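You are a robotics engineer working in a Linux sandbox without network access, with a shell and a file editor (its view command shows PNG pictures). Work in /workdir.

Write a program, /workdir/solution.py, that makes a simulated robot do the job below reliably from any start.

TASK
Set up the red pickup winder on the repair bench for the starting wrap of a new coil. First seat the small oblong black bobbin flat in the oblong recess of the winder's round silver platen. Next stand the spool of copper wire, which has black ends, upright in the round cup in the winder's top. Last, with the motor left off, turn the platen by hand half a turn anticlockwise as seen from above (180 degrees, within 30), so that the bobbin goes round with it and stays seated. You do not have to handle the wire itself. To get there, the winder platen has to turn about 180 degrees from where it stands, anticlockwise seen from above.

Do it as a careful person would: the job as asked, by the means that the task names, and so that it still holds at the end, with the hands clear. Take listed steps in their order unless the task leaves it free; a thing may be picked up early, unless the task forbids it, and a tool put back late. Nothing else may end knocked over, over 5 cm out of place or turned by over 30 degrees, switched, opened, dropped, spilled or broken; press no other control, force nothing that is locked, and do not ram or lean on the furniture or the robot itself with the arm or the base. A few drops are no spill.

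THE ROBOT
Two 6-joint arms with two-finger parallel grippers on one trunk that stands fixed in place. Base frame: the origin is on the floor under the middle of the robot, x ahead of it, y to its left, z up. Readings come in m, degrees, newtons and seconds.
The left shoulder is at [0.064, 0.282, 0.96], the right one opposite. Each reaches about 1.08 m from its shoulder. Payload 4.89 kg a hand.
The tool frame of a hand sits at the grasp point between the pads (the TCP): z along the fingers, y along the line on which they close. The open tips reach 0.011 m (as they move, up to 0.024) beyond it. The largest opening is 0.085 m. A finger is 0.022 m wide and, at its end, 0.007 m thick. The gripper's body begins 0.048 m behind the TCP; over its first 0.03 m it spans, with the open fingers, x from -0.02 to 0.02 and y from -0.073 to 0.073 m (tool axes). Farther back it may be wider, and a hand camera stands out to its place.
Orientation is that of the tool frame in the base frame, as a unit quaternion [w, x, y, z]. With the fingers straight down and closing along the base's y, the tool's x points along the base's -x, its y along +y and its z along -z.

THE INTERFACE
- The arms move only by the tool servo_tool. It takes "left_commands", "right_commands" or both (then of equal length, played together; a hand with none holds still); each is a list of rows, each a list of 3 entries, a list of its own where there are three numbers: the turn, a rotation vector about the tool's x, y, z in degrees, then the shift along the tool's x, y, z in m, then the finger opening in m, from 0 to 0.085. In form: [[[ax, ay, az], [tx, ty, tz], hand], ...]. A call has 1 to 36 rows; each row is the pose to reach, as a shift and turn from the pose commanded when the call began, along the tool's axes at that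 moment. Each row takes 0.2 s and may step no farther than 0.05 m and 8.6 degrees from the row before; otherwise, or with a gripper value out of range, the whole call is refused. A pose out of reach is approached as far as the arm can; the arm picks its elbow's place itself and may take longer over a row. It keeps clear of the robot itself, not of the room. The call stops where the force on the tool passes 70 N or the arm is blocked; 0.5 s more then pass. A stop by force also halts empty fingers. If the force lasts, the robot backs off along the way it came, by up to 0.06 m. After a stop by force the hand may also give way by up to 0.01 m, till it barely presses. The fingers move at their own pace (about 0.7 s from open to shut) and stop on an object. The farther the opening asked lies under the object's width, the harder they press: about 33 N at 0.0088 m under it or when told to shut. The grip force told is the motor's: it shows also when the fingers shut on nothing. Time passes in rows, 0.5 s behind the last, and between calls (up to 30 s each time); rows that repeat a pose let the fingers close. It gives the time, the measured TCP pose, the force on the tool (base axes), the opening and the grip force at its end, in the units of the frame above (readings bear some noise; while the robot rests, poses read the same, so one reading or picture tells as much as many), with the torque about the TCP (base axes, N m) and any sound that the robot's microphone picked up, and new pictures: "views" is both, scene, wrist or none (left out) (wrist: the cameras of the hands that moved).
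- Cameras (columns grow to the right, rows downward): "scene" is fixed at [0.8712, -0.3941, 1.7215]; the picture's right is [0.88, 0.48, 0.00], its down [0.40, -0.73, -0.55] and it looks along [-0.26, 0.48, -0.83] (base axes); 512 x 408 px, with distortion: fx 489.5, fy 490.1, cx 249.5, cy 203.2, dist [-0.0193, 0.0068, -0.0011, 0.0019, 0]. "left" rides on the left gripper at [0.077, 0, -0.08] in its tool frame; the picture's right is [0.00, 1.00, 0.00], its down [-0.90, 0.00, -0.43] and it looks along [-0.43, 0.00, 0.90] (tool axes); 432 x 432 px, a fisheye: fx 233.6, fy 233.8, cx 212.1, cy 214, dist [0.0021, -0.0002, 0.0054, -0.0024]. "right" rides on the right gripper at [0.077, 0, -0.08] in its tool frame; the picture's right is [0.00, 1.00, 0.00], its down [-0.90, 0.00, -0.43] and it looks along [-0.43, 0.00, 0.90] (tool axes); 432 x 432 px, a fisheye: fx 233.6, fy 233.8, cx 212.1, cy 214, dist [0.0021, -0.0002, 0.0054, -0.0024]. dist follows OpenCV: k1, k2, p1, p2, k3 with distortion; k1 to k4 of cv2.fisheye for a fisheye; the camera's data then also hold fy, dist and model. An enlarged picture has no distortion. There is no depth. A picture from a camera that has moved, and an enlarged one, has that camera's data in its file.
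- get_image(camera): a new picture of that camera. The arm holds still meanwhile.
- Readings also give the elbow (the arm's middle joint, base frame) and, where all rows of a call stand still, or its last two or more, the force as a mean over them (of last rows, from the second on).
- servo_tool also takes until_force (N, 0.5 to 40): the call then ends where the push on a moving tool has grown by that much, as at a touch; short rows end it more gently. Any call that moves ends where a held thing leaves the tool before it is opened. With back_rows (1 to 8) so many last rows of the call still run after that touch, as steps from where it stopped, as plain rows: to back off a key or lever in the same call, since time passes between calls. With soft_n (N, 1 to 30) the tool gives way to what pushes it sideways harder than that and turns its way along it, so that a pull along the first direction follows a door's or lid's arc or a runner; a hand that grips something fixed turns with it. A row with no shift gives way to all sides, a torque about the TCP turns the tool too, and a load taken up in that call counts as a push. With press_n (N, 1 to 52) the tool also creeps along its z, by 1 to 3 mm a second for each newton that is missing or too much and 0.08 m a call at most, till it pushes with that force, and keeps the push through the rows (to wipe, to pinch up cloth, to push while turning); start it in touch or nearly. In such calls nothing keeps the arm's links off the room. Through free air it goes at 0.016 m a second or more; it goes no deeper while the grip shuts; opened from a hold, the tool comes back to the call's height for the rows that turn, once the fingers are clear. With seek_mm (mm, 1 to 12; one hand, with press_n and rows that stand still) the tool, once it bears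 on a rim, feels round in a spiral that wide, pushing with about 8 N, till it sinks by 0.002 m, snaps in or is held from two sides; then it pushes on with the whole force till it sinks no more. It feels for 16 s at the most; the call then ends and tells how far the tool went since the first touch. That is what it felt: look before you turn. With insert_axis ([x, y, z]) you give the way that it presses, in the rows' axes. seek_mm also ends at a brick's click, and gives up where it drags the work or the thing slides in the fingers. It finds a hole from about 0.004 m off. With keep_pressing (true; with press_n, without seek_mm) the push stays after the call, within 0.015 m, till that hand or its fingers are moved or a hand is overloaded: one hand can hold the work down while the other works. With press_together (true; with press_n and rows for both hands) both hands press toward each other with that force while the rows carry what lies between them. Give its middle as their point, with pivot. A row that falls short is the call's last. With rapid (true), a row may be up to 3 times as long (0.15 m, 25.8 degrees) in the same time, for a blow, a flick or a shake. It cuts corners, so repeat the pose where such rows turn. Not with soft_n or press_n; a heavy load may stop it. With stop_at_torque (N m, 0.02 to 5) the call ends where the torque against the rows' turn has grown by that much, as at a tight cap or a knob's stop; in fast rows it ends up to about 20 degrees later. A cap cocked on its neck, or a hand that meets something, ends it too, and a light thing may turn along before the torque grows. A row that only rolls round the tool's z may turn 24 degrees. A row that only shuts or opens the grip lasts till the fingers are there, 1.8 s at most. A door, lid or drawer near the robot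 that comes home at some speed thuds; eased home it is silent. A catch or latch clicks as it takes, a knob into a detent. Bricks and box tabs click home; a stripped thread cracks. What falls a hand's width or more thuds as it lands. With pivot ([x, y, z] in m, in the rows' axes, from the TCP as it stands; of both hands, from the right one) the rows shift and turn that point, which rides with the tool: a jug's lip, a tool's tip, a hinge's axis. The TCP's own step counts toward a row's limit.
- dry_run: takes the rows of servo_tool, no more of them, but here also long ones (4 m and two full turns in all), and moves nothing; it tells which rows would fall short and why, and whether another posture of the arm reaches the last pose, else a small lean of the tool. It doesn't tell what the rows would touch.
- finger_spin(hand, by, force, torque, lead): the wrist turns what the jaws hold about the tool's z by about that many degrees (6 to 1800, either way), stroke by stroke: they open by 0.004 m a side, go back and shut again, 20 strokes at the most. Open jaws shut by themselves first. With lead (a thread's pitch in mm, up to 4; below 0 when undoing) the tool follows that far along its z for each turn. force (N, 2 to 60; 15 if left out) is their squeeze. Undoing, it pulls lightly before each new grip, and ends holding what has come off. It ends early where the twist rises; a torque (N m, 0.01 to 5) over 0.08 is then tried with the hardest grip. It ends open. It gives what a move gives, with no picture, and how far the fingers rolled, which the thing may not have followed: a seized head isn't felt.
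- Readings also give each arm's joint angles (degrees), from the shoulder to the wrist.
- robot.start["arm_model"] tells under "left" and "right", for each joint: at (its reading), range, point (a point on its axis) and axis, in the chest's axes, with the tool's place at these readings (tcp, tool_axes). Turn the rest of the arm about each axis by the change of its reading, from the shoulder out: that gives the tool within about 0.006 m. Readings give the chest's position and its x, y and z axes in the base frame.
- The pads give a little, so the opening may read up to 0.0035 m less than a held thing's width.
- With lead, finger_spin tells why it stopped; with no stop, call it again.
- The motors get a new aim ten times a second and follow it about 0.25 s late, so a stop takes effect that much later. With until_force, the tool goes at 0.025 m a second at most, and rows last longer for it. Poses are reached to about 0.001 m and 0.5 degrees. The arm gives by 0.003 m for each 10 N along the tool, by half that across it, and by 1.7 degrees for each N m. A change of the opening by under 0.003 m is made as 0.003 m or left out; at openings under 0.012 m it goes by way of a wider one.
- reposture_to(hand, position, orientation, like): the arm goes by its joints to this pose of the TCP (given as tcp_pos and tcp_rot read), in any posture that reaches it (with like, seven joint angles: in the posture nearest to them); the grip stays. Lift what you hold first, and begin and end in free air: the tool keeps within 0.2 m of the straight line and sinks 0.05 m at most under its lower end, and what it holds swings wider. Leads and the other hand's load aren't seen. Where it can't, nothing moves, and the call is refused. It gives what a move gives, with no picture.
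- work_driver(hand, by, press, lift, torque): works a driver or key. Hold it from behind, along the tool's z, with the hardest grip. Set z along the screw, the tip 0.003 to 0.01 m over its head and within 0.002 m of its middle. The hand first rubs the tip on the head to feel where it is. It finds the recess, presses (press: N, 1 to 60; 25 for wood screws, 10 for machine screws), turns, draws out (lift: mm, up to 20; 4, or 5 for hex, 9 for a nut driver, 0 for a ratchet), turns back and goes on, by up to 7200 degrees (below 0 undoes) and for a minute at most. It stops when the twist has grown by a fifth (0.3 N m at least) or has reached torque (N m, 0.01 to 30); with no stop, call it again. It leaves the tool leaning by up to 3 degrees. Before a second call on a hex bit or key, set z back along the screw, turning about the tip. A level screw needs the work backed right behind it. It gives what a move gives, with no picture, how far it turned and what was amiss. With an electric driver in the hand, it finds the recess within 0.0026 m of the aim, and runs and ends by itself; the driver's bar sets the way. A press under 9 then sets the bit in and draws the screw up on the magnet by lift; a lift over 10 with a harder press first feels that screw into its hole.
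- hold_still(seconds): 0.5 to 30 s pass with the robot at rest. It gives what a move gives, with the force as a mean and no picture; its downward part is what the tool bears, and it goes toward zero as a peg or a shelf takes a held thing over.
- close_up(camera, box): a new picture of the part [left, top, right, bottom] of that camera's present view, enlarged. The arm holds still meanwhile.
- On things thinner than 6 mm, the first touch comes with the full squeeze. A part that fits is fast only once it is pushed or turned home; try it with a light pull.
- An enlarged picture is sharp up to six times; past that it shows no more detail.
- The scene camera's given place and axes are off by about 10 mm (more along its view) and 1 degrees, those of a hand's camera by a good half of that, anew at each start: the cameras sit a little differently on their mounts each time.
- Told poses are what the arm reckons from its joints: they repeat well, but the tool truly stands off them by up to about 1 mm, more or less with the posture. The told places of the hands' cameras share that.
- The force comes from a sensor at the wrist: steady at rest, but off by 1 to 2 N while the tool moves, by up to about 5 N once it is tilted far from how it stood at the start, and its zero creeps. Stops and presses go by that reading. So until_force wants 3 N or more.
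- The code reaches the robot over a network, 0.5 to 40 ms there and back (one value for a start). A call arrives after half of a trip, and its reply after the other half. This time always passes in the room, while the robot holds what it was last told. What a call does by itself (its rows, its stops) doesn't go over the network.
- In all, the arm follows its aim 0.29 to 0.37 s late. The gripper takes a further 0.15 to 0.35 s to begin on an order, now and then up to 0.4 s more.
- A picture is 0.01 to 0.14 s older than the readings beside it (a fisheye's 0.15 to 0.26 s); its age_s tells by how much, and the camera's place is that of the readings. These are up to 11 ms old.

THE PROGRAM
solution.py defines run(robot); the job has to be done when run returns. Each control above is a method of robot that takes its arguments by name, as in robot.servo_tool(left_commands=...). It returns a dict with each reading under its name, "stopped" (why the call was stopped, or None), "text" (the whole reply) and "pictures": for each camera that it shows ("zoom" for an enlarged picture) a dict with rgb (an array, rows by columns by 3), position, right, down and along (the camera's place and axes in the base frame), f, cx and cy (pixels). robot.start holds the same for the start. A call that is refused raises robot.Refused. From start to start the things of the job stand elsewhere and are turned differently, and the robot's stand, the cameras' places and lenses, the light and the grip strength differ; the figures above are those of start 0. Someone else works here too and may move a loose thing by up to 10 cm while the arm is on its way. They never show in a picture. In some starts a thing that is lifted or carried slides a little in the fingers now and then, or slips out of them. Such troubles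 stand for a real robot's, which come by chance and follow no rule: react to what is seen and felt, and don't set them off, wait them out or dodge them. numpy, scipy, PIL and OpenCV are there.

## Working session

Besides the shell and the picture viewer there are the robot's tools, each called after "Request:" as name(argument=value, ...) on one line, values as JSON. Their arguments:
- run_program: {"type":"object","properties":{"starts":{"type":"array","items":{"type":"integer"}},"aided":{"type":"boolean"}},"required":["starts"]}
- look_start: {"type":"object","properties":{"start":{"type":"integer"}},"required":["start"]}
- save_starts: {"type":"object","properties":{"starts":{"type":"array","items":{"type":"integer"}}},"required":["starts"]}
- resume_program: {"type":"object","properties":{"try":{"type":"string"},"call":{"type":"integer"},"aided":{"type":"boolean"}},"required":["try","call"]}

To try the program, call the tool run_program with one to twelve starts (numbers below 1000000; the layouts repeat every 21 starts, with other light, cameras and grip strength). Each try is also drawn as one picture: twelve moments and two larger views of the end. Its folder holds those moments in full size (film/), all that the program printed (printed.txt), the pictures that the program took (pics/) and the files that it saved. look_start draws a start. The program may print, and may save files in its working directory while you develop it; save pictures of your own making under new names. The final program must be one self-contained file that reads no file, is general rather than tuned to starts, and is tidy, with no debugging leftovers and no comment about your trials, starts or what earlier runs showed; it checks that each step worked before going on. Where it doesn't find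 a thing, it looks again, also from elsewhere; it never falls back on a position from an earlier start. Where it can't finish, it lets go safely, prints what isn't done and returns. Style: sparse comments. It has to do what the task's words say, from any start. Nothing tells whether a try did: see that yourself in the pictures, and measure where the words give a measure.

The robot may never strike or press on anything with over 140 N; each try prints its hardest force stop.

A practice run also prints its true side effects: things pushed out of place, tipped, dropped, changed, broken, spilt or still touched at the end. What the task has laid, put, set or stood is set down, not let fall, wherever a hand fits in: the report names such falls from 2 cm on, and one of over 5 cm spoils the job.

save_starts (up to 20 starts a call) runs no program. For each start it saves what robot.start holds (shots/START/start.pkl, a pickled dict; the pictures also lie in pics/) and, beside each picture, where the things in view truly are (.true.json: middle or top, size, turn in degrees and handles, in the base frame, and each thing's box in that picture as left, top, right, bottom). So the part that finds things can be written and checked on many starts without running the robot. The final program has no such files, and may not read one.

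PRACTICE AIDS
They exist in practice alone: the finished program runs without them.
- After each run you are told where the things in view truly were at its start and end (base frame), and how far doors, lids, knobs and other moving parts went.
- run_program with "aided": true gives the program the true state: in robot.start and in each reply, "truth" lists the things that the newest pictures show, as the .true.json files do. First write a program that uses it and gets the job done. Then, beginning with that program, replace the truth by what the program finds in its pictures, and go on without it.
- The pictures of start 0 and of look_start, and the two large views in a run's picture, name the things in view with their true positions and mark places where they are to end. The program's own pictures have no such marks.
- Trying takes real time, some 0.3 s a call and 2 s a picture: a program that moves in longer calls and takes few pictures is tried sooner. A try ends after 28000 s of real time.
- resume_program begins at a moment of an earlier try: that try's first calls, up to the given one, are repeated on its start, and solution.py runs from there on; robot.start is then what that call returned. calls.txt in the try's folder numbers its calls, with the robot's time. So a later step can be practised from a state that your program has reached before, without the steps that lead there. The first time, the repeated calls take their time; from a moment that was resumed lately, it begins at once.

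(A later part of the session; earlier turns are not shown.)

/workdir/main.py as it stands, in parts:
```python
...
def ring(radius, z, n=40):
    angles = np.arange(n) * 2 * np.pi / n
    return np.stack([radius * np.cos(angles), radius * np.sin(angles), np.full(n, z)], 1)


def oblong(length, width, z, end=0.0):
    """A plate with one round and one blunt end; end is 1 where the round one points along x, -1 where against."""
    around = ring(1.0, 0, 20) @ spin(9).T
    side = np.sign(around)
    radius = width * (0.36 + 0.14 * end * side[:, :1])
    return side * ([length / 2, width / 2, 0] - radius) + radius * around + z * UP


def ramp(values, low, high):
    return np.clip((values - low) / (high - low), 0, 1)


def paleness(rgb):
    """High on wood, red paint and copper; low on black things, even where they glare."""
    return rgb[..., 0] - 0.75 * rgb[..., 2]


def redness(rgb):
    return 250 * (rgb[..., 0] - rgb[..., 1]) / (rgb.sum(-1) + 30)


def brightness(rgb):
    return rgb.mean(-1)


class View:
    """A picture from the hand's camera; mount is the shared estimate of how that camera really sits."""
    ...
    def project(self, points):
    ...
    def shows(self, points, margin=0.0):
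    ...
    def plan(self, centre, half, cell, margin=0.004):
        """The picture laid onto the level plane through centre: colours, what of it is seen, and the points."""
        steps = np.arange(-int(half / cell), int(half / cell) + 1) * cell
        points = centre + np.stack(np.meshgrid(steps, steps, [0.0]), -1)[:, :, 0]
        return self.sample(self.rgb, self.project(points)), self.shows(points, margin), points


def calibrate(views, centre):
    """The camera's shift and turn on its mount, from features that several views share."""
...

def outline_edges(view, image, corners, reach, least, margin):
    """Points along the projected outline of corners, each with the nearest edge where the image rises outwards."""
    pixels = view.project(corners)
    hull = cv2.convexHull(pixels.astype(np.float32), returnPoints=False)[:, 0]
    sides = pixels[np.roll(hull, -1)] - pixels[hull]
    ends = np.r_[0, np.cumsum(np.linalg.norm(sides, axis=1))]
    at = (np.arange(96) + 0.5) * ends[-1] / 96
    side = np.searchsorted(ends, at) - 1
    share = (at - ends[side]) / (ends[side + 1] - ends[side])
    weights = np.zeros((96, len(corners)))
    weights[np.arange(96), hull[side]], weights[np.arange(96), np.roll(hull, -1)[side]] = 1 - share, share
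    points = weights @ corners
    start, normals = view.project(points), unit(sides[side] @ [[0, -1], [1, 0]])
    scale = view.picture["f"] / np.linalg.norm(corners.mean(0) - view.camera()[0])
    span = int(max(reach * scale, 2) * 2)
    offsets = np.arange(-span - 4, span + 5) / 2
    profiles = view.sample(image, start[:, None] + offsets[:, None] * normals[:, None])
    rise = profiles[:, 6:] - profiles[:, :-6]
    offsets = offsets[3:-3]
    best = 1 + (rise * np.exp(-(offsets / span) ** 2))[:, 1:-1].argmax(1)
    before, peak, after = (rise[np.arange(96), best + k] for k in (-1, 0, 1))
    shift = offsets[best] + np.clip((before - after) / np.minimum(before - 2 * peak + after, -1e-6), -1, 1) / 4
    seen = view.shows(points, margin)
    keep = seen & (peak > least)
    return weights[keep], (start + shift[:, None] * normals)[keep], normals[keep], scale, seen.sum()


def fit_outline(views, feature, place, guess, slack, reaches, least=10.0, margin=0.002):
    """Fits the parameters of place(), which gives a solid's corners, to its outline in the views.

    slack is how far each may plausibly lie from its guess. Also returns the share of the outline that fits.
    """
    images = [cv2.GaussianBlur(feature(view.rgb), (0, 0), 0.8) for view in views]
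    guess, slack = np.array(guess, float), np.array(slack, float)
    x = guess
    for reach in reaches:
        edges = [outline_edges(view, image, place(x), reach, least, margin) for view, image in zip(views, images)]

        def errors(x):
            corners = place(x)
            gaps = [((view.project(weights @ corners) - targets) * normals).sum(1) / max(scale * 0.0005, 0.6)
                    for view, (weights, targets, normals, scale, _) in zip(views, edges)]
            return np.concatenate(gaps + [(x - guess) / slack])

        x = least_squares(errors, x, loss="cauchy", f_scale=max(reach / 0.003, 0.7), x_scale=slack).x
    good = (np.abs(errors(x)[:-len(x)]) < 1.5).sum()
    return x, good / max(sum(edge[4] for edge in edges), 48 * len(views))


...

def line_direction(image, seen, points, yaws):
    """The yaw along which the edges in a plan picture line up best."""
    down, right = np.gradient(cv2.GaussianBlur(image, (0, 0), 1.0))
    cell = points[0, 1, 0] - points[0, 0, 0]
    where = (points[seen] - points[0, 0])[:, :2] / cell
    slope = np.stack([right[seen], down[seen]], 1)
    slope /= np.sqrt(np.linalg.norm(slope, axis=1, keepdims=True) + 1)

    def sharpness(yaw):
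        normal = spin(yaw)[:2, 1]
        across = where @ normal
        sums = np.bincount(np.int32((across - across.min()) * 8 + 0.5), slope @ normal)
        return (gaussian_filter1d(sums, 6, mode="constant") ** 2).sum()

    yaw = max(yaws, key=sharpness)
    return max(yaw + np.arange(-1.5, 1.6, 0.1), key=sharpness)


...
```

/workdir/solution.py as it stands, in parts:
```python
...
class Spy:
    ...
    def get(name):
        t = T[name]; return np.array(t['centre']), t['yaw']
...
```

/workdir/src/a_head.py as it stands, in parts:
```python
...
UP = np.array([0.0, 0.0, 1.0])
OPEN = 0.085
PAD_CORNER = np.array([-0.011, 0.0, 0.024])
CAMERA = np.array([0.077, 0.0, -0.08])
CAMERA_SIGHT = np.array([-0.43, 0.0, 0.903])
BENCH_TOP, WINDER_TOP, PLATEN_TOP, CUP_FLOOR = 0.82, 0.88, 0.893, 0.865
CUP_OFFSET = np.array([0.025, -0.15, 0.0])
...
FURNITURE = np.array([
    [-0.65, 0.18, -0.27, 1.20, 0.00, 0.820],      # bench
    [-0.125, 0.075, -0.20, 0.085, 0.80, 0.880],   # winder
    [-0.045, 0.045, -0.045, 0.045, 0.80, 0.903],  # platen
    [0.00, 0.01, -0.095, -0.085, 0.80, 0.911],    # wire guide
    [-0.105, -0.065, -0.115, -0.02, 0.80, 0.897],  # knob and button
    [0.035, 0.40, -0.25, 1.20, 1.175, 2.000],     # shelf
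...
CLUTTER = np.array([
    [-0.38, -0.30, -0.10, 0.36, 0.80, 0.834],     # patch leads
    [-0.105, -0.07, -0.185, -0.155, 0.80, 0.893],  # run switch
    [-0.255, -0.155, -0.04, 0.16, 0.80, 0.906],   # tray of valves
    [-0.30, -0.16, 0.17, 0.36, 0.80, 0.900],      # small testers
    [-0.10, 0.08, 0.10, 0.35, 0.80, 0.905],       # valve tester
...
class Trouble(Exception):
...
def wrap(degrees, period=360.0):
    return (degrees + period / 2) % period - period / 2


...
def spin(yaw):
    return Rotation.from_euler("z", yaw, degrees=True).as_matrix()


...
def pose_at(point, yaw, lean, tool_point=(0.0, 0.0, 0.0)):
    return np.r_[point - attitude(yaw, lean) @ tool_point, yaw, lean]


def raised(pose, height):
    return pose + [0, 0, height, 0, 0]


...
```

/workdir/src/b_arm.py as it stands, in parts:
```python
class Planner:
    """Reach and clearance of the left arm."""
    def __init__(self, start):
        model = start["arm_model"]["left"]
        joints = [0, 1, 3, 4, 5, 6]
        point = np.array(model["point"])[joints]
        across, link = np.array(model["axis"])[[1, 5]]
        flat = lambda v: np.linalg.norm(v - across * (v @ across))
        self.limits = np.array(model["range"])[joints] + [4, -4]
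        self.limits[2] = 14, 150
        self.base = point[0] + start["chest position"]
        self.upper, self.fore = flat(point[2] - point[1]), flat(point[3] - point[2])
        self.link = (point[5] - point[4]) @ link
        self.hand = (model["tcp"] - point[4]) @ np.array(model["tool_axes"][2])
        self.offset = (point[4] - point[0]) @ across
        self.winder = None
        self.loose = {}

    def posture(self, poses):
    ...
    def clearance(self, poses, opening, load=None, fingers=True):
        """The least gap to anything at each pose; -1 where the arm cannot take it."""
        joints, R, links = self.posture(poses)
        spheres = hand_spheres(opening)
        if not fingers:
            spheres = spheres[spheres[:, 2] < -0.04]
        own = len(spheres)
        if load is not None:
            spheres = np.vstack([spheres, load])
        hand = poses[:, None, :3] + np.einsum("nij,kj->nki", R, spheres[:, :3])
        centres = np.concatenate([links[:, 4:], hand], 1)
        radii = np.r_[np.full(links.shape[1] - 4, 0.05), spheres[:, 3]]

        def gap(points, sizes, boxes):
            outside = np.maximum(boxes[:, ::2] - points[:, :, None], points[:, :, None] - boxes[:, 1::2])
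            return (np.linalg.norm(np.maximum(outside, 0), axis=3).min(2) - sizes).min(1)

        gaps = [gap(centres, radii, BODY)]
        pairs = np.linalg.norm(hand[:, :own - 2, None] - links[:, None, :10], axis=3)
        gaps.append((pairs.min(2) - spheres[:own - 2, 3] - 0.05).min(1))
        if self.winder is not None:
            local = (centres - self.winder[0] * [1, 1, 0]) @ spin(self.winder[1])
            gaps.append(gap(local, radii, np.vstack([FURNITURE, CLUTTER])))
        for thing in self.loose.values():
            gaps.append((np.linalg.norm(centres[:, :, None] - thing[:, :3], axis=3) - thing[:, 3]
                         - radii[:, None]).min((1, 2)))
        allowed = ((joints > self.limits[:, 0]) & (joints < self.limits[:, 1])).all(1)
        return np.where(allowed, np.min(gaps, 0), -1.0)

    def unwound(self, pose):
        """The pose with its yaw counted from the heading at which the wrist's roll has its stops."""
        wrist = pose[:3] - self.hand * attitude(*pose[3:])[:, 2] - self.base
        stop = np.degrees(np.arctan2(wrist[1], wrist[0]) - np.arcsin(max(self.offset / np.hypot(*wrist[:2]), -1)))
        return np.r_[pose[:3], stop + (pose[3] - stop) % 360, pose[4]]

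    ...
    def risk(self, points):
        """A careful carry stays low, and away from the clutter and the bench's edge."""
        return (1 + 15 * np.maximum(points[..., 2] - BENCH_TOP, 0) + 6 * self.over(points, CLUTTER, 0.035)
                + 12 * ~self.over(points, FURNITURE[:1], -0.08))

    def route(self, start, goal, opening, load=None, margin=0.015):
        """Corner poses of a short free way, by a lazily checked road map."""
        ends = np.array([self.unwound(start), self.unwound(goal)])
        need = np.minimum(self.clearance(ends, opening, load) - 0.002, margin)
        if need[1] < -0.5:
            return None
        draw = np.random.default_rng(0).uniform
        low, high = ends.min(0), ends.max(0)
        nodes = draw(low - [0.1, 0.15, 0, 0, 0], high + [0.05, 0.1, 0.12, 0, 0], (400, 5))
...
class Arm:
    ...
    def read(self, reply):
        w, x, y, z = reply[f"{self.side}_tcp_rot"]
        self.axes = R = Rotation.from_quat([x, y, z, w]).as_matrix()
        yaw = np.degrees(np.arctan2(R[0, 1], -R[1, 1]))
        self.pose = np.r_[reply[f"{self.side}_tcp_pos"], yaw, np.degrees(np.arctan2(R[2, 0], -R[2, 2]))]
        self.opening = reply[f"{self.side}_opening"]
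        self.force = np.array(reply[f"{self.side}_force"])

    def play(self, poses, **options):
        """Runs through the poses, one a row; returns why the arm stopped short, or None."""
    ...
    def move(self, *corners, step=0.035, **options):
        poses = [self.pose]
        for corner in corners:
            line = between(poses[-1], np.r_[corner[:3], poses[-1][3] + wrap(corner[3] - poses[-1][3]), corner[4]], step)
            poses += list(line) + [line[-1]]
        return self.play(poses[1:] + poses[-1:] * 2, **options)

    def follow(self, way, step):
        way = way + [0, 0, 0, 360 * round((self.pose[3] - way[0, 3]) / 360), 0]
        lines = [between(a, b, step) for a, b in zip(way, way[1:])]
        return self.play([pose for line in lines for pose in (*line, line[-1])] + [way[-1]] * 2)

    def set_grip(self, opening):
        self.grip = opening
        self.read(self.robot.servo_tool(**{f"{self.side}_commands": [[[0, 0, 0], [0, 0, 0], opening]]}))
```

View /workdir/pics/a.png

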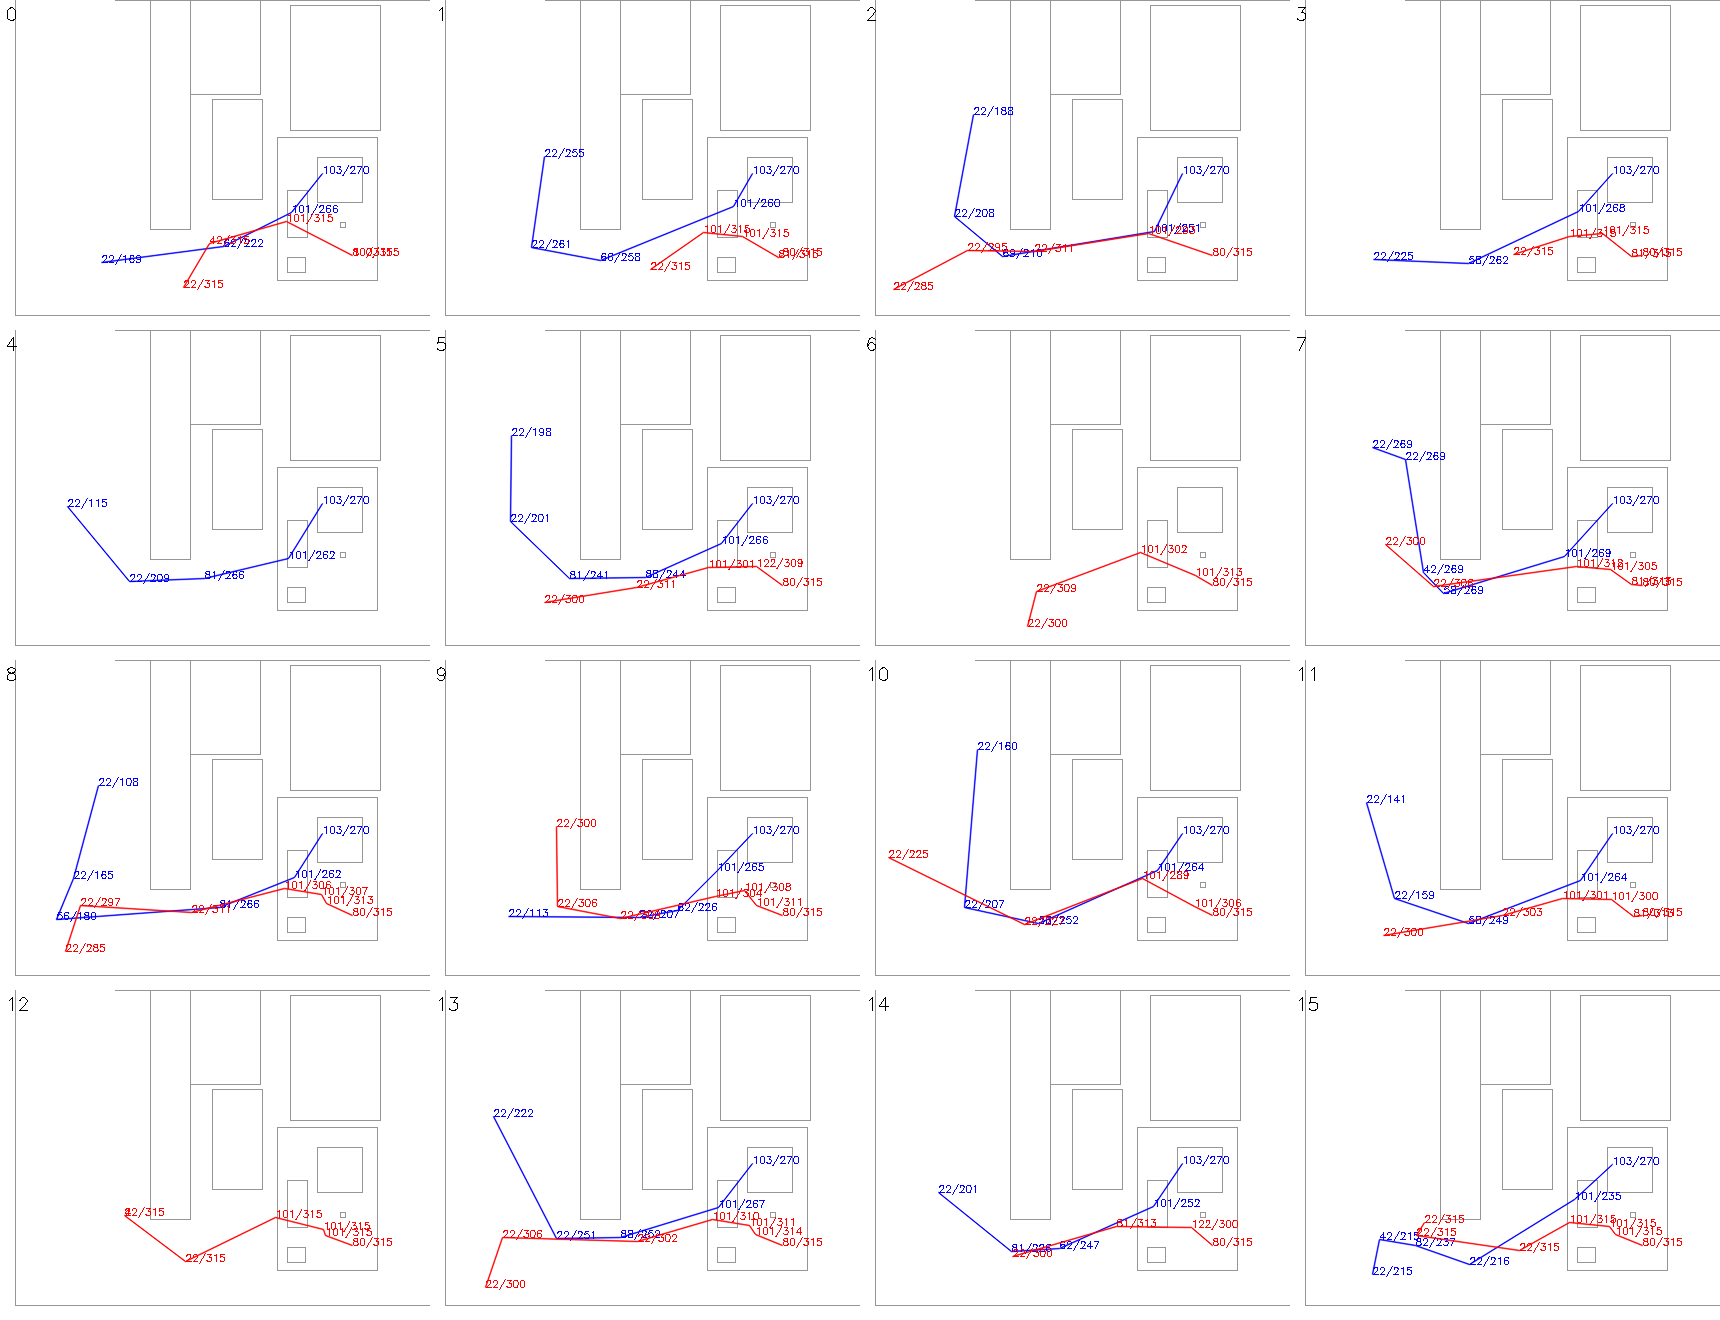

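```bash
cd /workdir && python - <<'E'
s=open('src/a_head.py').read()
s=s.replace("    [0.00, 0.01, -0.095, -0.085, 0.80, 0.911],    # wire guide\n","")
s=s.replace("    [-0.255, -0.155, -0.04, 0.16, 0.80, 0.906],   # tray","    [0.00, 0.01, -0.095, -0.085, 0.80, 0.911],    # wire guide\n    [-0.255, -0.155, -0.04, 0.16, 0.80, 0.906],   # tray")
open('src/a_head.py','w').write(s)
s=open('src/b_arm.py').read()
s=s.replace("def route(self, start, goal, opening, load=None, margin=0.015):","def route(self, start, goal, opening, load=None, stay_low=False, margin=0.015):")
s=s.replace("        if load is not None:\n            for height","        if stay_low:\n            for height")
s=s.replace("        if load is not None:\n            cost *= np.mean","        if load is not None:\n            cost *= np.mean")
s=s.replace("        self.loose = {}\n","        self.loose = []\n").replace("for thing in self.loose.values():","for thing in self.loose:")
open('src/b_arm.py','w').write(s)
E
cat > src/d_find.py <<'E'


class Bobbin:
    """A thing's state is (x, y, z, yaw, pitch, end) of its middle."""
    name, half, width = "bobbin", 0.009, 0.016
    face, face_height, face_yaws = oblong(0.076, 0.020, 0), 0.0, np.arange(0, 180, 10)
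    spheres = np.array([[x, 0, 0, 0.012] for x in (-0.03, -0.01, 0.01, 0.03)])
    opening, pad, pad_height, turns, leans = 0.052, PAD_CORNER, 0.0025, (0, 180), (55, 50, 60)
    hover, low, gate, slide = 0.07, 0.018, np.array([-0.036, 0, 0.03]), 0.005

    @staticmethod
    def corners(end):
        return np.vstack([oblong(0.080, 0.022, z, end) for z in (-0.009, -0.007)] + [oblong(0.0675, 0.0165, 0.009, end)])


class Spool:
    name, half, width = "spool", 0.027, 0.054
    face, face_height, face_yaws = ring(0.027, 0), 0.027, [0]
    spheres = np.c_[np.vstack([ring(0.018, -0.016, 6), ring(0.018, 0.016, 6)]), np.full(12, 0.012)]
    opening, pad, pad_height, turns, leans = OPEN, np.zeros(3), 0.019, range(0, 360, 15), (50, 55, 45, 60)
    hover, low, gate, slide = 0.09, 0.042, np.array([0, 0, 0.035]), 0.012

    @staticmethod
    def corners(_):
        return np.vstack([ring(0.0264, 0.027), ring(0.0264, 0.0245)])


def placed(points, state):
    return points @ Rotation.from_euler("ZY", state[3:5], degrees=True).as_matrix().T + state[:3]


def spheres_of(thing, state):
    return np.c_[placed(thing.spheres[:, :3], state), thing.spheres[:, 3]]


def grasp_pose(thing, state, turn, lean):
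    return pose_at(state[:3] + thing.pad_height * UP, state[3] + turn, lean, thing.pad)


def fit_thing(view, thing, guess, slack, reaches=(0.006, 0.003, 0.0015)):
    return fit_outline(view, paleness, lambda x: placed(thing.corners(x[5]), x), guess, slack, reaches, least=6)


def blackness(view, rgb):
    return ramp(paleness(rgb) / np.percentile(paleness(view.rgb), 85), 0.6, 0.3) * ramp(redness(rgb), 50, 30)


def find_thing(view, thing, middle, half, allowed, rise):
    """(merit, state) of black outlines of the thing's shape, from middle's level to about rise above it."""
    rgb, seen, points = view.plan(middle[:3] + thing.face_height * UP, half, 0.003)
    black, found = blackness(view, rgb), []
    for cell, yaw, score in best_matches(black, seen, allowed(points), thing.face, 0.003, thing.face_yaws):
        guess = [*points[cell][:2], middle[2], middle[3] + wrap(yaw - middle[3], 180), 0, 0]
        state, share = fit_thing(view, thing, guess, [0.02, 0.02, rise, 20, 0.05, 0.5])
        state[2] = max(state[2], middle[2])
        found.append((score * share, state))
    return found


def find_platen(view):
    """The centre of a grey disc on a red top, or None."""
    rgb, seen, points = view.plan(np.array([0.85, 0.05, PLATEN_TOP]), 0.45, 0.003)
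    for cell, _, score in best_matches(ramp(redness(rgb), 70, 35), seen, True, ring(0.055, 0), 0.003, [0]):
        centre, share = fit_disc(view, redness, points[cell], 0.0555, (0.012, 0.006, 0.004))
        if score > 0.3 and share > 0.6:
            return centre
    return None


def fit_disc(view, feature, guess, radius, reaches=(0.006, 0.003, 0.0015)):
    place = lambda x: ring(x[2], guess[2]) + [x[0], x[1], 0]
    x, share = fit_outline(view, feature, place, [*guess[:2], radius], [0.02, 0.02, 0.001], reaches, least=3)
    return np.r_[x[:2], guess[2]], share


def winder_yaw(view, platen):
    rgb, seen, points = view.plan(np.r_[platen[:2] - [0.025, 0.055], WINDER_TOP], 0.17, 0.001)
    return line_direction(redness(rgb), seen, points, np.arange(60, 120, 1.5)) - 90


def recess_yaw(view, platen):
    rgb, seen, points = view.plan(platen + 0.009 * UP, 0.05, 0.0005)
    seen &= np.linalg.norm(points - platen, axis=2) < 0.045
    return line_direction(brightness(rgb), seen, points, np.arange(0, 180, 1.5))
E
python - <<'E'
s=open('/workdir/src/c_see.py').read()
a=s.index('def fit_outline');b=s.index('def line_direction')
s=s[:a]+'''def fit_outline(view, feature, place, guess, slack, reaches, least):
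    """Fits the parameters of place(), which gives a solid's corners, to its outline in the view.

    slack is how far each may plausibly lie from its guess. Also returns the share of the outline that fits.
    """
    image = cv2.GaussianBlur(feature(view.rgb), (0, 0), 0.8)
    guess, slack = np.array(guess, float), np.array(slack, float)
    x = guess
    for reach in reaches:
        weights, targets, normals, scale, visible = outline_edges(view, image, place(x), reach, least)

        def errors(x):
            gaps = ((view.project(weights @ place(x)) - targets) * normals).sum(1) / max(scale * 0.0005, 0.6)
            return np.r_[gaps, (x - guess) / slack]

        x = least_squares(errors, x, loss="cauchy", f_scale=max(reach / 0.003, 0.7), x_scale=slack, max_nfev=25).x
    return x, (np.abs(errors(x)[:-len(x)]) < 1.5).sum() / max(visible, 48)


def best_matches(image, seen, allowed, outline, cell, yaws):
    """A few (cell, yaw, score) where the image is high within the outline and low on a band round it."""
    half = int(np.abs(outline).max() / cell * 1.2) + 6
    scores = []
    for yaw in yaws:
        shape = np.zeros((2 * half + 1, 2 * half + 1), np.uint8)
        cv2.fillConvexPoly(shape, np.int32(((outline @ spin(yaw).T)[:, :2] / cell + half) * 16), 1, shift=4)
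        away = cv2.distanceTransform(1 - shape, cv2.DIST_L2, 3) * cell
        means = []
        for values, part in ((image, cv2.erode(shape, None) > 0), (1 - image, (away > 0.003) & (away < 0.012))):
            kernel = np.float32(part / part.sum())
            total, cover = (cv2.filter2D(np.float32(a), -1, kernel) for a in (values * seen, seen))
            means.append(total / np.maximum(cover, 0.7))
        scores.append(means[0] * means[1])
    score, which = np.max(scores, 0), np.argmax(scores, 0)
    peaks = np.argwhere((score == cv2.dilate(score, np.ones((11, 11)))) & allowed & (score > 0.2))
    peaks = sorted(map(tuple, peaks), key=lambda cell: -score[cell])[:3]
    return [(cell, yaws[which[cell]], score[cell]) for cell in peaks]


'''+s[b:]
s=s.replace("def outline_edges(view, image, corners, reach, least, margin):","def outline_edges(view, image, corners, reach, least):").replace("seen = view.shows(points, margin)","seen = view.shows(points, 0.002)")
open('/workdir/src/c_see.py','w').write(s)
E
cat > src/e_job.py <<'E'


class Job:
    def __init__(self, robot):
        self.robot, self.arm, self.planner = robot, Arm(robot, "left"), Planner(robot.start)
        self.mount = np.zeros(6)
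        self.seats, self.aims, self.known = {}, {}, {}
        self.held = self.hold = None

    def look(self):
        return View(self.robot.get_image(camera="left")["pictures"]["left"], self.arm, self.mount)

    def on_bench(self, x, y, z):
        platen, yaw = self.planner.winder
        return platen * [1, 1, 0] + spin(yaw) @ [x, y, z]

    def avoid_all_but(self, thing):
        self.planner.loose = [spheres_of(other, state) for other, state in self.known.items() if other is not thing]

    def load(self):
        spheres = spheres_of(self.held, self.carried())
        return np.c_[(spheres[:, :3] - self.arm.pose[:3]) @ self.arm.axes, spheres[:, 3]]

    def travel(self, goal):
        self.avoid_all_but(self.held)
        load = self.load() if self.held else None
        for stay_low in (True, False) if self.held else (False,):
            way = self.planner.route(self.arm.pose, goal, max(self.arm.opening, self.arm.grip), load, stay_low)
            if way is not None:
                return self.check(self.arm.follow(way, 0.025 if self.held else 0.035))
        raise Trouble("there is no free way for the arm")

    def check(self, stop=None):
        thing = self.held
        if thing and (self.arm.opening < thing.width / 2 or "left the tool" in (stop or "")):
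            self.known[thing], self.held = self.carried(), None
            raise Trouble(f"the {thing.name} is not in the fingers")
        if stop:
            raise Trouble(stop)

    def look_from(self, poses, gap=0.03):
        """A view from the first of the poses that is free."""
        self.avoid_all_but(None)
        free = np.array(poses)[self.planner.clearance(np.array(poses), OPEN) > gap]
        if not len(free):
            raise Trouble("there is no room to look")
        self.travel(free[0])
        return self.look()

    def look_at(self, point, yaw, lean, distance):
        sight = CAMERA + distance * CAMERA_SIGHT
        return self.look_from([pose_at(point - [back, 0, 0], yaw, lean, sight) for back in np.arange(0, 0.3, 0.02)])

    def look_down_on(self, point):
        now = self.planner.unwound(self.arm.pose)[3]
        ways = sorted(itertools.product(range(90, 331, 30), range(-35, 56, 15)),
                      key=lambda way: abs(way[0] - now) + 8 * abs(way[1] - 25))
        return self.look_from([pose_at(np.r_[point[:2], BENCH_TOP], *way, CAMERA + 0.34 * CAMERA_SIGHT) for way in ways])

    def survey(self):
        """Finds the winder and calibrates the hand's camera on the things around it."""
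        self.check(Arm(self.robot, "right").move(np.array([0.36, -0.46, 1.25, 180, 0])))
        views, platen = [], None
        for pose in ([0.50, 0.05, 1.19, 180, 0], [0.60, 0.05, 1.15, 180, -15],
                     [0.58, -0.10, 1.15, 200, -20], [0.58, 0.22, 1.15, 160, -20]):
            if platen is None or len(views) < 2:
                views.append(self.look_from([pose]))
                found = find_platen(views[-1])
                platen = platen if found is None else found
        if platen is None:
            raise Trouble("the winder is not in sight")
        self.planner.winder = platen, 0.0
        middle = self.on_bench(-0.13, -0.02, 0.87)
        for distance in (0.27, 0.23):
            views += [self.look_at(middle, *way, distance) for way in ((120, 10), (180, 15), (225, 25), (270, 35), (310, 50))]
            self.mount[:], matches = calibrate(views, middle)
            if matches > 150:
                break
        platen = fit_disc(views[-2], redness, platen, 0.0555, (0.025, 0.012, 0.006, 0.003))[0]
        self.planner.winder = platen, winder_yaw(views[-2], platen)
        self.measure_seats()
        self.search(Spool)

    def measure_seats(self):
        """Each seat is measured with the hand held as it will be for setting down, so that errors cancel."""
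        platen, yaw = self.planner.winder
        cup = self.on_bench(*CUP_OFFSET[:2], CUP_FLOOR)
        self.aims = {Spool: pose_at(cup + 0.08 * UP, 315, 50), Bobbin: pose_at(platen + 0.04 * UP, 270 + yaw, 55, PAD_CORNER)}
        for thing, feature, centre, radius in ((Spool, paleness, cup, 0.029), (Bobbin, redness, platen, 0.0555)):
            for height in (0, 0.015, 0.03):
                view = self.look_from([raised(self.aims[thing], height)], gap=0)
                found, share = fit_disc(view, feature, centre, radius, (0.009, 0.004, 0.002, 0.0015))
                if share > 0.6:
                    break
            else:
                raise Trouble(f"the seat of the {thing.name} is not in sight")
            heading = 315 if thing is Spool else 270 + wrap(recess_yaw(view, found) - 270, 180)
            self.seats[thing] = np.r_[found + thing.half * UP, heading, 0, 0]

    def spot(self, view, thing):
        """The best match for the thing on the bench, the winder or its platen, or None."""
        over = self.planner.over
        winder = lambda points: over(points, FURNITURE[1:2])
        bench = lambda points: over(points, FURNITURE[:1]) & ~winder(points) & ~over(points, CLUTTER[1:], 0.01)
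        found = []
        for x, y, level, half, allowed in ((-0.25, 0.05, BENCH_TOP, 0.42, bench), (-0.025, -0.06, WINDER_TOP + 0.005, 0.2, winder)):
            found += find_thing(view, thing, np.r_[self.on_bench(x, y, level + thing.half), 0], half, allowed, 0.0001)
        merit, state = max(found, key=lambda match: match[0], default=(0, None))
        return state if merit > 0.4 else None

    def search(self, thing):
        places = [self.on_bench(x, y, 0) for x, y in ((-0.42, -0.05), (-0.22, -0.17), (-0.52, -0.24), (-0.52, 0.18), (-0.02, -0.1))]
        for place in ([self.known[thing]] if thing in self.known else []) + places:
            state = self.spot(self.look_down_on(place), thing)
            if state is not None:
                self.known[thing] = state
                return state
        raise Trouble(f"the {thing.name} is not in sight")

    def choose_grasp(self, thing, state, leans, gap=0.006):
        """The turn and lean of a free grasp, or None."""
        self.avoid_all_but(thing)
        for lean in leans:
            poses = np.array([grasp_pose(thing, state, turn, lean) for turn in thing.turns])
            gaps = [self.planner.clearance(raised(poses, height), thing.opening, fingers=False) for height in (0, 0.04, 0.09)]
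            gaps = np.min(gaps + [self.planner.clearance(poses, thing.opening) + 0.014], 0)
            rolls = np.abs([self.planner.unwound(pose)[3] - self.seats[thing][3] for pose in poses])
            if gaps.max() > gap:
                return thing.turns[np.argmax(np.where(gaps > gap, np.minimum(gaps, 0.02) * 1e4 - rolls, -1e3))], lean
        return None

    def pick(self, thing):
        """Takes the thing up; returns whether the grasp suits its seat."""
        state = self.search(thing)
        grasp = self.choose_grasp(thing, state, thing.leans + (40, 30, 20, 10, 0, -15, -30))
        if grasp is None:
            raise Trouble(f"the hand has no room at the {thing.name}")
        level = state[2]
        self.arm.set_grip(thing.opening)
        self.travel(raised(grasp_pose(thing, state, *grasp), thing.hover))
        for leeway, height, step in ((0.025, thing.low, 0.012), (0.004, 0.0, 0.005), (0.004, None, None)):
            found = find_thing(self.look(), thing, np.r_[state[:2], level, state[3]], 0.1, lambda _: True, 0.0005)
            found = [match for match in found if np.linalg.norm((match[1] - state)[:2]) < leeway and match[0] > 0.25]
            if not found:
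                raise Trouble(f"the {thing.name} is not where it was seen")
            state = self.known[thing] = max(found, key=lambda match: match[0])[1]
            if step:
                self.check(self.arm.move(raised(grasp_pose(thing, state, *grasp), height), step=step, until_force=4))
        self.arm.set_grip(0.0)
        self.held = thing
        self.note_hold(state if thing is Bobbin else np.r_[state[:3], self.arm.pose[3], 0, 0])
        self.check()
        self.check(self.arm.move(raised(self.arm.pose, 0.022), step=0.008))
        return self.measure_hold() and grasp[1] in thing.leans

    def note_hold(self, state):
        self.hold = np.r_[(state[:3] - self.arm.pose[:3]) @ self.arm.axes, state[3] - self.arm.pose[3], state[4:]]

    def carried(self):
        return np.r_[self.arm.pose[:3] + self.arm.axes @ self.hold[:3], self.arm.pose[3] + self.hold[3], self.hold[4:]]

    def pose_for(self, state):
        return pose_at(state[:3], state[3] - wrap(self.hold[3], 180), self.arm.pose[4], self.hold[:3])

    def measure_hold(self):
        """Sees where the held thing is; returns whether it still sits well in the fingers."""
        thing = self.held
        state, share = fit_thing(self.look(), thing, self.carried(), [0.005, 0.005, 0.01, 3, 0.3, 0.01], (0.007, 0.004, 0.002, 0.001))
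        if share < 0.5:
            return False
        self.note_hold(state)
        pad = self.arm.pose[:3] + self.arm.axes @ thing.pad
        return abs(pad[2] - state[2] - thing.pad_height) < thing.slide

    def lower(self, state, above):
        """Brings the held thing down from so far above; returns by how much it touched early."""
        goal = self.pose_for(state)
        for _ in range(2):
            self.check(self.arm.move(raised(goal, above), step=0.008))
        stop = self.arm.move(raised(self.arm.pose, -above - 0.012), step=0.001, until_force=3)
        self.check(stop if stop and "left the tool" in stop else None)
        return self.arm.pose[2] - goal[2]

    def release(self):
        thing, self.known[self.held], self.held = self.held, self.carried(), None
        self.arm.set_grip(thing.width + 0.018)
        self.rise()

    def rise(self):
        self.arm.move(raised(self.arm.pose, 0.055), step=0.012)
        self.arm.set_grip(OPEN)

    def insert(self):
        thing = self.held
        seat = self.seats[thing]
        gate = seat + np.r_[spin(self.planner.winder[1]) @ thing.gate, 0, 0, 0]
        self.travel(self.pose_for(gate))
        for shift in ((0, 0), (0, 0), (1, 0), (-1, 0), (0, 1), (0, -1), (1, 1), (-1, -1), (1, -1), (-1, 1)):
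            if not self.measure_hold():
                raise Trouble(f"the {thing.name} has slid in the fingers")
            goal = seat + np.r_[np.multiply(shift, 0.0015), 0, 0, 0, 0]
            self.check(self.arm.move(raised(self.pose_for(goal), thing.gate[2]), step=0.012))
            if self.lower(goal, thing.gate[2] - 0.015) < 0.0035:
                return self.release()
            self.check(self.arm.move(raised(self.pose_for(goal), thing.gate[2]), self.pose_for(gate), step=0.012))
        raise Trouble(f"the {thing.name} does not go into its seat")

    def set_aside(self):
        """Sets the held thing down on clear bench, where it can be taken well."""
        thing, here = self.held, self.carried()
        places = [self.on_bench(x, y, BENCH_TOP + thing.half)
                  for x in np.arange(-0.56, -0.19, 0.03) for y in np.arange(-0.18, 0.25, 0.03)]
        spots = [np.r_[place, here[3] + turn, 0, 0] for place in places for turn in range(-90, 91, 30) if self.planner.risk(place) < 3]
        for spot in sorted(spots, key=lambda spot: np.linalg.norm((spot - here)[:4] * [1, 1, 0, 0.001])):
            goal = self.pose_for(np.r_[spot[:3], spot[3] - self.hold[3] + wrap(self.hold[3], 180)])
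            self.avoid_all_but(thing)
            roomy = self.planner.clearance(np.array([raised(goal, 0.02), raised(goal, 0.06)]), thing.opening, self.load()).min() > 0.012
            if roomy and self.choose_grasp(thing, spot, thing.leans[:1], gap=0.016):
                self.travel(raised(goal, 0.025))
                return self.put_down()
        raise Trouble("there is no clear place on the bench")

    def put_down(self):
        stop = self.arm.move(raised(self.arm.pose, BENCH_TOP - self.arm.pose[2]), step=0.0015, until_force=3)
        self.check(stop if stop and "left the tool" in stop else None)
        self.release()

    def let_go(self):
        for way in (self.set_aside, self.put_down):
            try:
                if self.held:
                    return way()
            except Trouble as trouble:
                print(f"While letting go: {trouble}.")
        self.rise()

    def is_seated(self, thing):
        seat = self.seats[thing]
        if thing is Spool:
            view = self.look_from([raised(self.aims[thing], height) for height in (0.02, 0.04, 0.06)], gap=0.005)
            state, share = fit_thing(view, thing, seat, [0.005, 0.005, 0.01, 0.1, 0.05, 0.01])
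            return share > 0.5 and np.linalg.norm((state - seat)[:2]) < 0.005 and abs(state[2] - seat[2]) < 0.005
        view = self.look_at(seat[:3], 180, -25, 0.22)
        top = lambda x: placed(oblong(0.0675, 0.0165, 0.009), x)
        state, share = fit_outline(view, paleness, top, seat[:5], [1e-4, 0.002, 0.01, 0.1, 10], (0.005, 0.003, 0.0015), least=6)
        print("seated?", state - seat[:5], share)
        return share > 0.25 and abs(state[2] - seat[2]) < 0.004 and abs(state[4]) < 3

    def put(self, thing):
        for _ in range(10):
            try:
                if self.pick(thing):
                    self.insert()
                else:
                    self.set_aside()
            except Trouble as trouble:
                print(f"With the {thing.name}: {trouble}.")
                self.let_go()
            near = thing in self.known and np.linalg.norm((self.known[thing] - self.seats[thing])[:2]) < 0.05
            if near and self.is_seated(thing):
                return
        raise Trouble(f"the {thing.name} could not be seated")

    def stroke(self, start, sweep):
        """Draws the platen round with the shut fingertips, beside the recess."""
        platen = self.seats[Bobbin][:3] - Bobbin.half * UP
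        arc = [pose_at(platen + spin(azimuth) @ [0.044, 0, 0], 305, 35, PAD_CORNER)
               for azimuth in np.linspace(start, start + sweep, int(abs(sweep) / 5) + 2)]
        self.arm.set_grip(0.0)
        self.travel(raised(arc[0], 0.04))
        self.check(self.arm.move(raised(arc[0], 0.008), step=0.01))
        self.arm.move(raised(arc[0], -0.006), step=0.001, until_force=4)
        touch = self.arm.pose[2] - arc[0][2]
        if touch < 0.003:
            self.arm.play([raised(pose, touch - 0.001) for pose in arc])
        self.rise()

    def turn(self):
        seat, turned = self.seats[Bobbin], 0.0
        platen = seat[:3] - Bobbin.half * UP
        for _ in range(8):
            sweep = 0.0
            if abs(180 - turned) > 10:
                start = (125 if turned < 180 else 180) + wrap(seat[3] + 45 - (125 if turned < 180 else 180), 90)
                sweep = min(181 - turned, 92, 230 - start)
                self.stroke(start, sweep)
                view = self.look_from([raised(self.aims[Bobbin], height) for height in (0, 0.02, 0.04)], gap=0)
                change = sweep / 2 + wrap(recess_yaw(view, platen) - seat[3] - sweep / 2, 180)
                turned, seat[3] = turned + change, seat[3] + change
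                self.known[Bobbin] = seat
        if abs(180 - turned) > 20:
            raise Trouble(f"the platen has turned by {turned:.0f} degrees")
        for thing in (Bobbin, Spool):
            if not self.is_seated(thing):
                raise Trouble(f"the {thing.name} is no longer seated")
        print(f"The platen has turned by {turned:.0f} degrees.")


def run(robot):
    job = Job(robot)
    steps = [("finding the things", job.survey), ("seating the bobbin", lambda: job.put(Bobbin)),
             ("standing the spool in its cup", lambda: job.put(Spool)), ("turning the platen", job.turn)]
    try:
        while steps:
            steps[0][1]()
            steps.pop(0)
        job.travel(np.array([0.55, 0.2, 1.12, 270, 30]))
    except (Trouble, robot.Refused) as trouble:
        job.let_go()
        print(f"Stopped: {trouble}.")
    print("Not done: " + ", ".join(name for name, _ in steps) + "." if steps else "Done.")
E
cat > dev.py <<'E'


import pickle, sys, traceback, time
LOG = []
class Spy:
    def __init__(s, robot):
        s.r, s.start, s.Refused, s.n, s.truth = robot, robot.start, robot.Refused, 0, {}
        s.note(robot.start)
    def note(s, reply):
        s.last = reply
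        for t in reply.get('truth', []): s.truth[t['name']] = t
    def __getattr__(s, name):
        def call(**k):
            s.n += 1
            k = HOOK(s, name, k)
            reply = getattr(s.r, name)(**k); s.note(reply)
            if reply.get('stopped'): print('  [%d] stop: %s' % (s.n, reply['stopped'][:90]))
            return reply
        return call
HOOK = lambda s, name, k: k
NAMES = {Bobbin: 'pickup bobbin', Spool: 'copper wire spool'}
JOB = []
def _wrap(name, after):
    f = getattr(Job, name)
    def g(self, *a, **k):
        r = f(self, *a, **k); after(self, r, *a); return r
    setattr(Job, name, g)
def _err(j, thing, state):
    t = j.robot.truth.get(NAMES[thing])
    if t is None or state is None: return 'no truth' if state is not None else 'none'
    return 'err %s dyaw %.1f tilt %s at %s' % (((state[:3] - t['centre']) * 1000).round(1), wrap(state[3] - t['yaw'], 180) if thing is Bobbin else 0, t['tilt'], np.array(t['centre']))
def _look(j, view):
    JOB[:] = [j]
    T = j.robot.truth
    tag = [f.name for f in traceback.extract_stack() if f.name not in ('g', '_look', 'look', 'look_from', 'look_at', 'look_down_on')][-1]
    LOG.append(dict(n=j.robot.n, tag=tag, pose=j.arm.pose, axes=j.arm.axes, opening=j.arm.opening, held=j.held and j.held.name, seats={k.name: v.copy() for k, v in j.seats.items()}, winder=j.planner.winder,
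                    truth={k: T[k] for k in T if 'bobbin' in k or 'spool' in k or 'platen' in k}))
_wrap('look', _look)
_wrap('spot', lambda j, r, view, thing: print('[%d] spot' % j.robot.n, thing.name, _err(j, thing, r)))
_wrap('pick', lambda j, r, thing: print('[%d] picked' % j.robot.n, thing.name, r, j.arm.pose[3:].round(0)))
_wrap('measure_hold', lambda j, r: print('[%d] hold' % j.robot.n, r, (j.arm.axes @ j.hold[:3] @ spin(j.arm.pose[3]) * 1000).round(1), j.arm.opening, _err(j, j.held, j.carried())))
_wrap('lower', lambda j, r, *a: print('[%d] touched early by %.1f' % (j.robot.n, r * 1000)))
_wrap('is_seated', lambda j, r, thing: print('[%d] seated' % j.robot.n, thing.name, r, _err(j, thing, j.seats[thing])))
_wrap('set_aside', lambda j, r: print('[%d] set aside' % j.robot.n))
_wrap('stroke', lambda j, r, *a: print('[%d] stroke' % j.robot.n, np.round(a)))
def _seats(j, r):
    T = j.robot.truth
    print('mount', (j.mount * [1e3, 1e3, 1e3, 57, 57, 57]).round(1), 'yaw %.1f' % j.planner.winder[1], 'recess %.1f' % j.seats[Bobbin][3],
          *[((j.seats[k][:2] - T[n]['top'][:2]) * 1000).round(1) for k, n in ((Bobbin, 'winder platen recess'), (Spool, 'winder spool cup')) if n in T],
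          *[((j.planner.winder[0][:2] - T[n]['top'][:2]) * 1000).round(1) for n in ('winder platen recess',) if n in T])
_wrap('measure_seats', _seats)
_run = run
def run(robot):
    sys.stdout = open('out.txt', 'w', buffering=1)
    np.set_printoptions(precision=4, suppress=True, linewidth=200)
    spy = Spy(robot)
    try:
        _run(spy)
    except Exception:
        print(traceback.format_exc())
    finally:
        print('platen', spy.truth.get('winder platen', {}).get('now'), 'calls', spy.n)
        pickle.dump(dict(log=LOG, mount=JOB[0].mount), open('log.pkl', 'wb'))
E
cat > mk.sh <<'E'
cd /workdir; cat src/a_head.py src/b_arm.py src/c_see.py src/d_find.py src/e_job.py > main.py; cat main.py "$@" > solution.py; python -m py_compile solution.py
E
sh mk.sh dev.py
```

```text
(no output)
```

Request:
run_program(starts=[0,6], aided=true)

```text
start 0: the program ran to its end; ended at 205 s after 92 calls; force stops 0; side effects: none; picture: runs/012_start0/film.png
truly, at the start (base frame, m): pickup bobbin middle [0.41, -0.037, 0.829], turned -11.0 degrees; winder platen recess top [0.9, 0.125, 0.893], turned -90.0 degrees; copper wire spool middle [0.587, -0.089, 0.847], turned -65.0 degrees; winder spool cup top [0.925, -0.025, 0.865], turned -90.0 degrees; winder platen middle [0.9, 0.125, 0.89], turned to -0.0 degrees (shut 0.0, open 360.0); cable tester test button middle [0.658, 0.332, 0.868], slid to -0.0 (shut 0.0, open 0.002); rechargeable aa cell middle [0.671, 0.257, 0.848], turned -90.0 degrees; rechargeable aa cell middle [0.671, 0.221, 0.848], turned -90.0 degrees; cable tester middle [0.68, 0.37, 0.842], turned -90.0 degrees; el eighty-four valve middle [0.719, 0.228, 0.86], turned -90.0 degrees; green patch cable middle [0.562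, 0.339, 0.823]; twelve ax seven valve middle [0.719, 0.257, 0.85], turned -90.0 degrees; six v six valve middle [0.719, 0.199, 0.865], turned -90.0 degrees; alkaline aa cell middle [0.671, 0.185, 0.848], turned -90.0 degrees; yellow patch cable first jack middle [0.585, 0.21, 0.827], turned -1.0 degrees; yellow patch cable second jack middle [0.54, 0.21, 0.827], turned -1.0 degrees
truly, at the end (base frame, m): pickup bobbin middle [0.899, 0.126, 0.902], turned -92.0 degrees; winder platen recess top [0.9, 0.125, 0.893], turned 87.0 degrees; copper wire spool middle [0.925, -0.025, 0.892], turned -50.0 degrees; winder platen middle [0.9, 0.125, 0.89], turned to 177.1 degrees (shut 0.0, open 360.0); yellow patch cable second jack middle [0.54, 0.21, 0.827], turned -1.0 degrees; yellow patch cable first jack middle [0.585, 0.21, 0.827], turned -1.0 degrees; alkaline aa cell middle [0.671, 0.185, 0.848], turned -90.0 degrees; rechargeable aa cell middle [0.671, 0.221, 0.848], turned -90.0 degrees; rechargeable aa cell middle [0.671, 0.257, 0.848], turned -90.0 degrees; nine volt battery middle [0.671, 0.149, 0.846], turned -90.0 degrees; cable tester test button middle [0.658, 0.332, 0.868], slid to -0.0 (shut 0.0, open 0.002); six v six valve middle [0.719, 0.199, 0.865], turned -90.0 degrees; nine volt battery middle [0.671, 0.113, 0.846], turned -90.0 degrees; el eighty-four valve middle [0.719, 0.228, 0.86], turned -90.0 degrees; yellow patch cable middle [0.562, 0.088, 0.823]; green patch cable middle [0.562, 0.339, 0.823]
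truly, parts that move: winder platen turns from 0 (shut) to 360 (open) degrees: -0 at the start, -0.2 to 177.1 on the way, 177.1 at the end; cable tester test button slides from 0 (shut) to 2 (open) mm: -0 at the start, -0 to -0 on the way, -0 at the end; pickup winder reset button slides from 0 (shut) to 2 (open) mm: -0 at the start, -0 to -0 on the way, -0 at the end; pickup winder speed knob turns from 0 (shut) to 270 (open) degrees: 0 at the start, 0 to 0 on the way, 0 at the end; pickup winder run switch turns from -7 (shut) to 7 (open) degrees: -7 at the start, -7 to -7 on the way, -7 at the end; valve tester test button slides from 0 (shut) to 2 (open) mm: -0 at the start, -0 to -0 on the way, -0 at the end

start 6: the program ran to its end; ended at 313 s after 146 calls; force stops 0; side effects: none; picture: runs/012_start6/film.png
truly, at the start (base frame, m): pickup bobbin middle [0.579, -0.061, 0.829], turned 108.0 degrees; winder platen recess top [0.85, 0.075, 0.893], turned -90.0 degrees; copper wire spool middle [0.504, -0.158, 0.847], turned -156.0 degrees; winder spool cup top [0.875, -0.075, 0.865], turned -90.0 degrees; winder platen middle [0.85, 0.075, 0.89], turned to -0.0 degrees (shut 0.0, open 360.0); alkaline aa cell middle [0.621, 0.135, 0.848], turned -90.0 degrees; rechargeable aa cell middle [0.621, 0.171, 0.848], turned -90.0 degrees; six v six valve middle [0.669, 0.149, 0.865], turned -90.0 degrees; nine volt battery middle [0.621, 0.099, 0.846], turned -90.0 degrees; rechargeable aa cell middle [0.621, 0.207, 0.848], turned -90.0 degrees; cable tester test button middle [0.608, 0.282, 0.868], slid to -0.0 (shut 0.0, open 0.002); el eighty-four valve middle [0.669, 0.178, 0.86], turned -90.0 degrees; yellow patch cable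 first jack middle [0.535, 0.16, 0.827], turned -1.0 degrees; nine volt battery middle [0.621, 0.063, 0.846], turned -90.0 degrees; yellow patch cable second jack middle [0.49, 0.16, 0.827], turned -1.0 degrees; twelve ax seven valve middle [0.669, 0.207, 0.85], turned -90.0 degrees
truly, at the end (base frame, m): pickup bobbin middle [0.851, 0.074, 0.902], turned -97.0 degrees; winder platen recess top [0.85, 0.075, 0.893], turned 83.0 degrees; copper wire spool middle [0.876, -0.076, 0.892], turned -145.0 degrees; winder spool cup top [0.875, -0.075, 0.865], turned -90.0 degrees; winder platen middle [0.85, 0.075, 0.89], turned to 173.2 degrees (shut 0.0, open 360.0); cable tester test button middle [0.608, 0.282, 0.868], slid to -0.0 (shut 0.0, open 0.002); rechargeable aa cell middle [0.621, 0.207, 0.848], turned -90.0 degrees; rechargeable aa cell middle [0.621, 0.171, 0.848], turned -90.0 degrees; alkaline aa cell middle [0.621, 0.135, 0.848], turned -90.0 degrees; six v six valve middle [0.669, 0.149, 0.865], turned -90.0 degrees; el eighty-four valve middle [0.669, 0.178, 0.86], turned -90.0 degrees; yellow patch cable first jack middle [0.535, 0.16, 0.827], turned -1.0 degrees; twelve ax seven valve middle [0.669, 0.207, 0.85], turned -90.0 degrees; nine volt battery middle [0.621, 0.099, 0.846], turned -90.0 degrees; yellow patch cable second jack middle [0.49, 0.16, 0.827], turned -2.0 degrees; green patch cable middle [0.512, 0.289, 0.823]
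truly, parts that move: winder platen turns from 0 (shut) to 360 (open) degrees: -0 at the start, -0 to 173.2 on the way, 173.2 at the end; cable tester test button slides from 0 (shut) to 2 (open) mm: -0 at the start, -0 to -0 on the way, -0 at the end; pickup winder reset button slides from 0 (shut) to 2 (open) mm: -0 at the start, -0 to -0 on the way, -0 at the end; pickup winder speed knob turns from 0 (shut) to 270 (open) degrees: 0 at the start, 0 to 0 on the way, 0 at the end; pickup winder run switch turns from -7 (shut) to 7 (open) degrees: -7 at the start, -7 to -7 on the way, -7 at the end; valve tester test button slides from 0 (shut) to 2 (open) mm: -0 at the start, -0 to -0 on the way, -0 at the end
```

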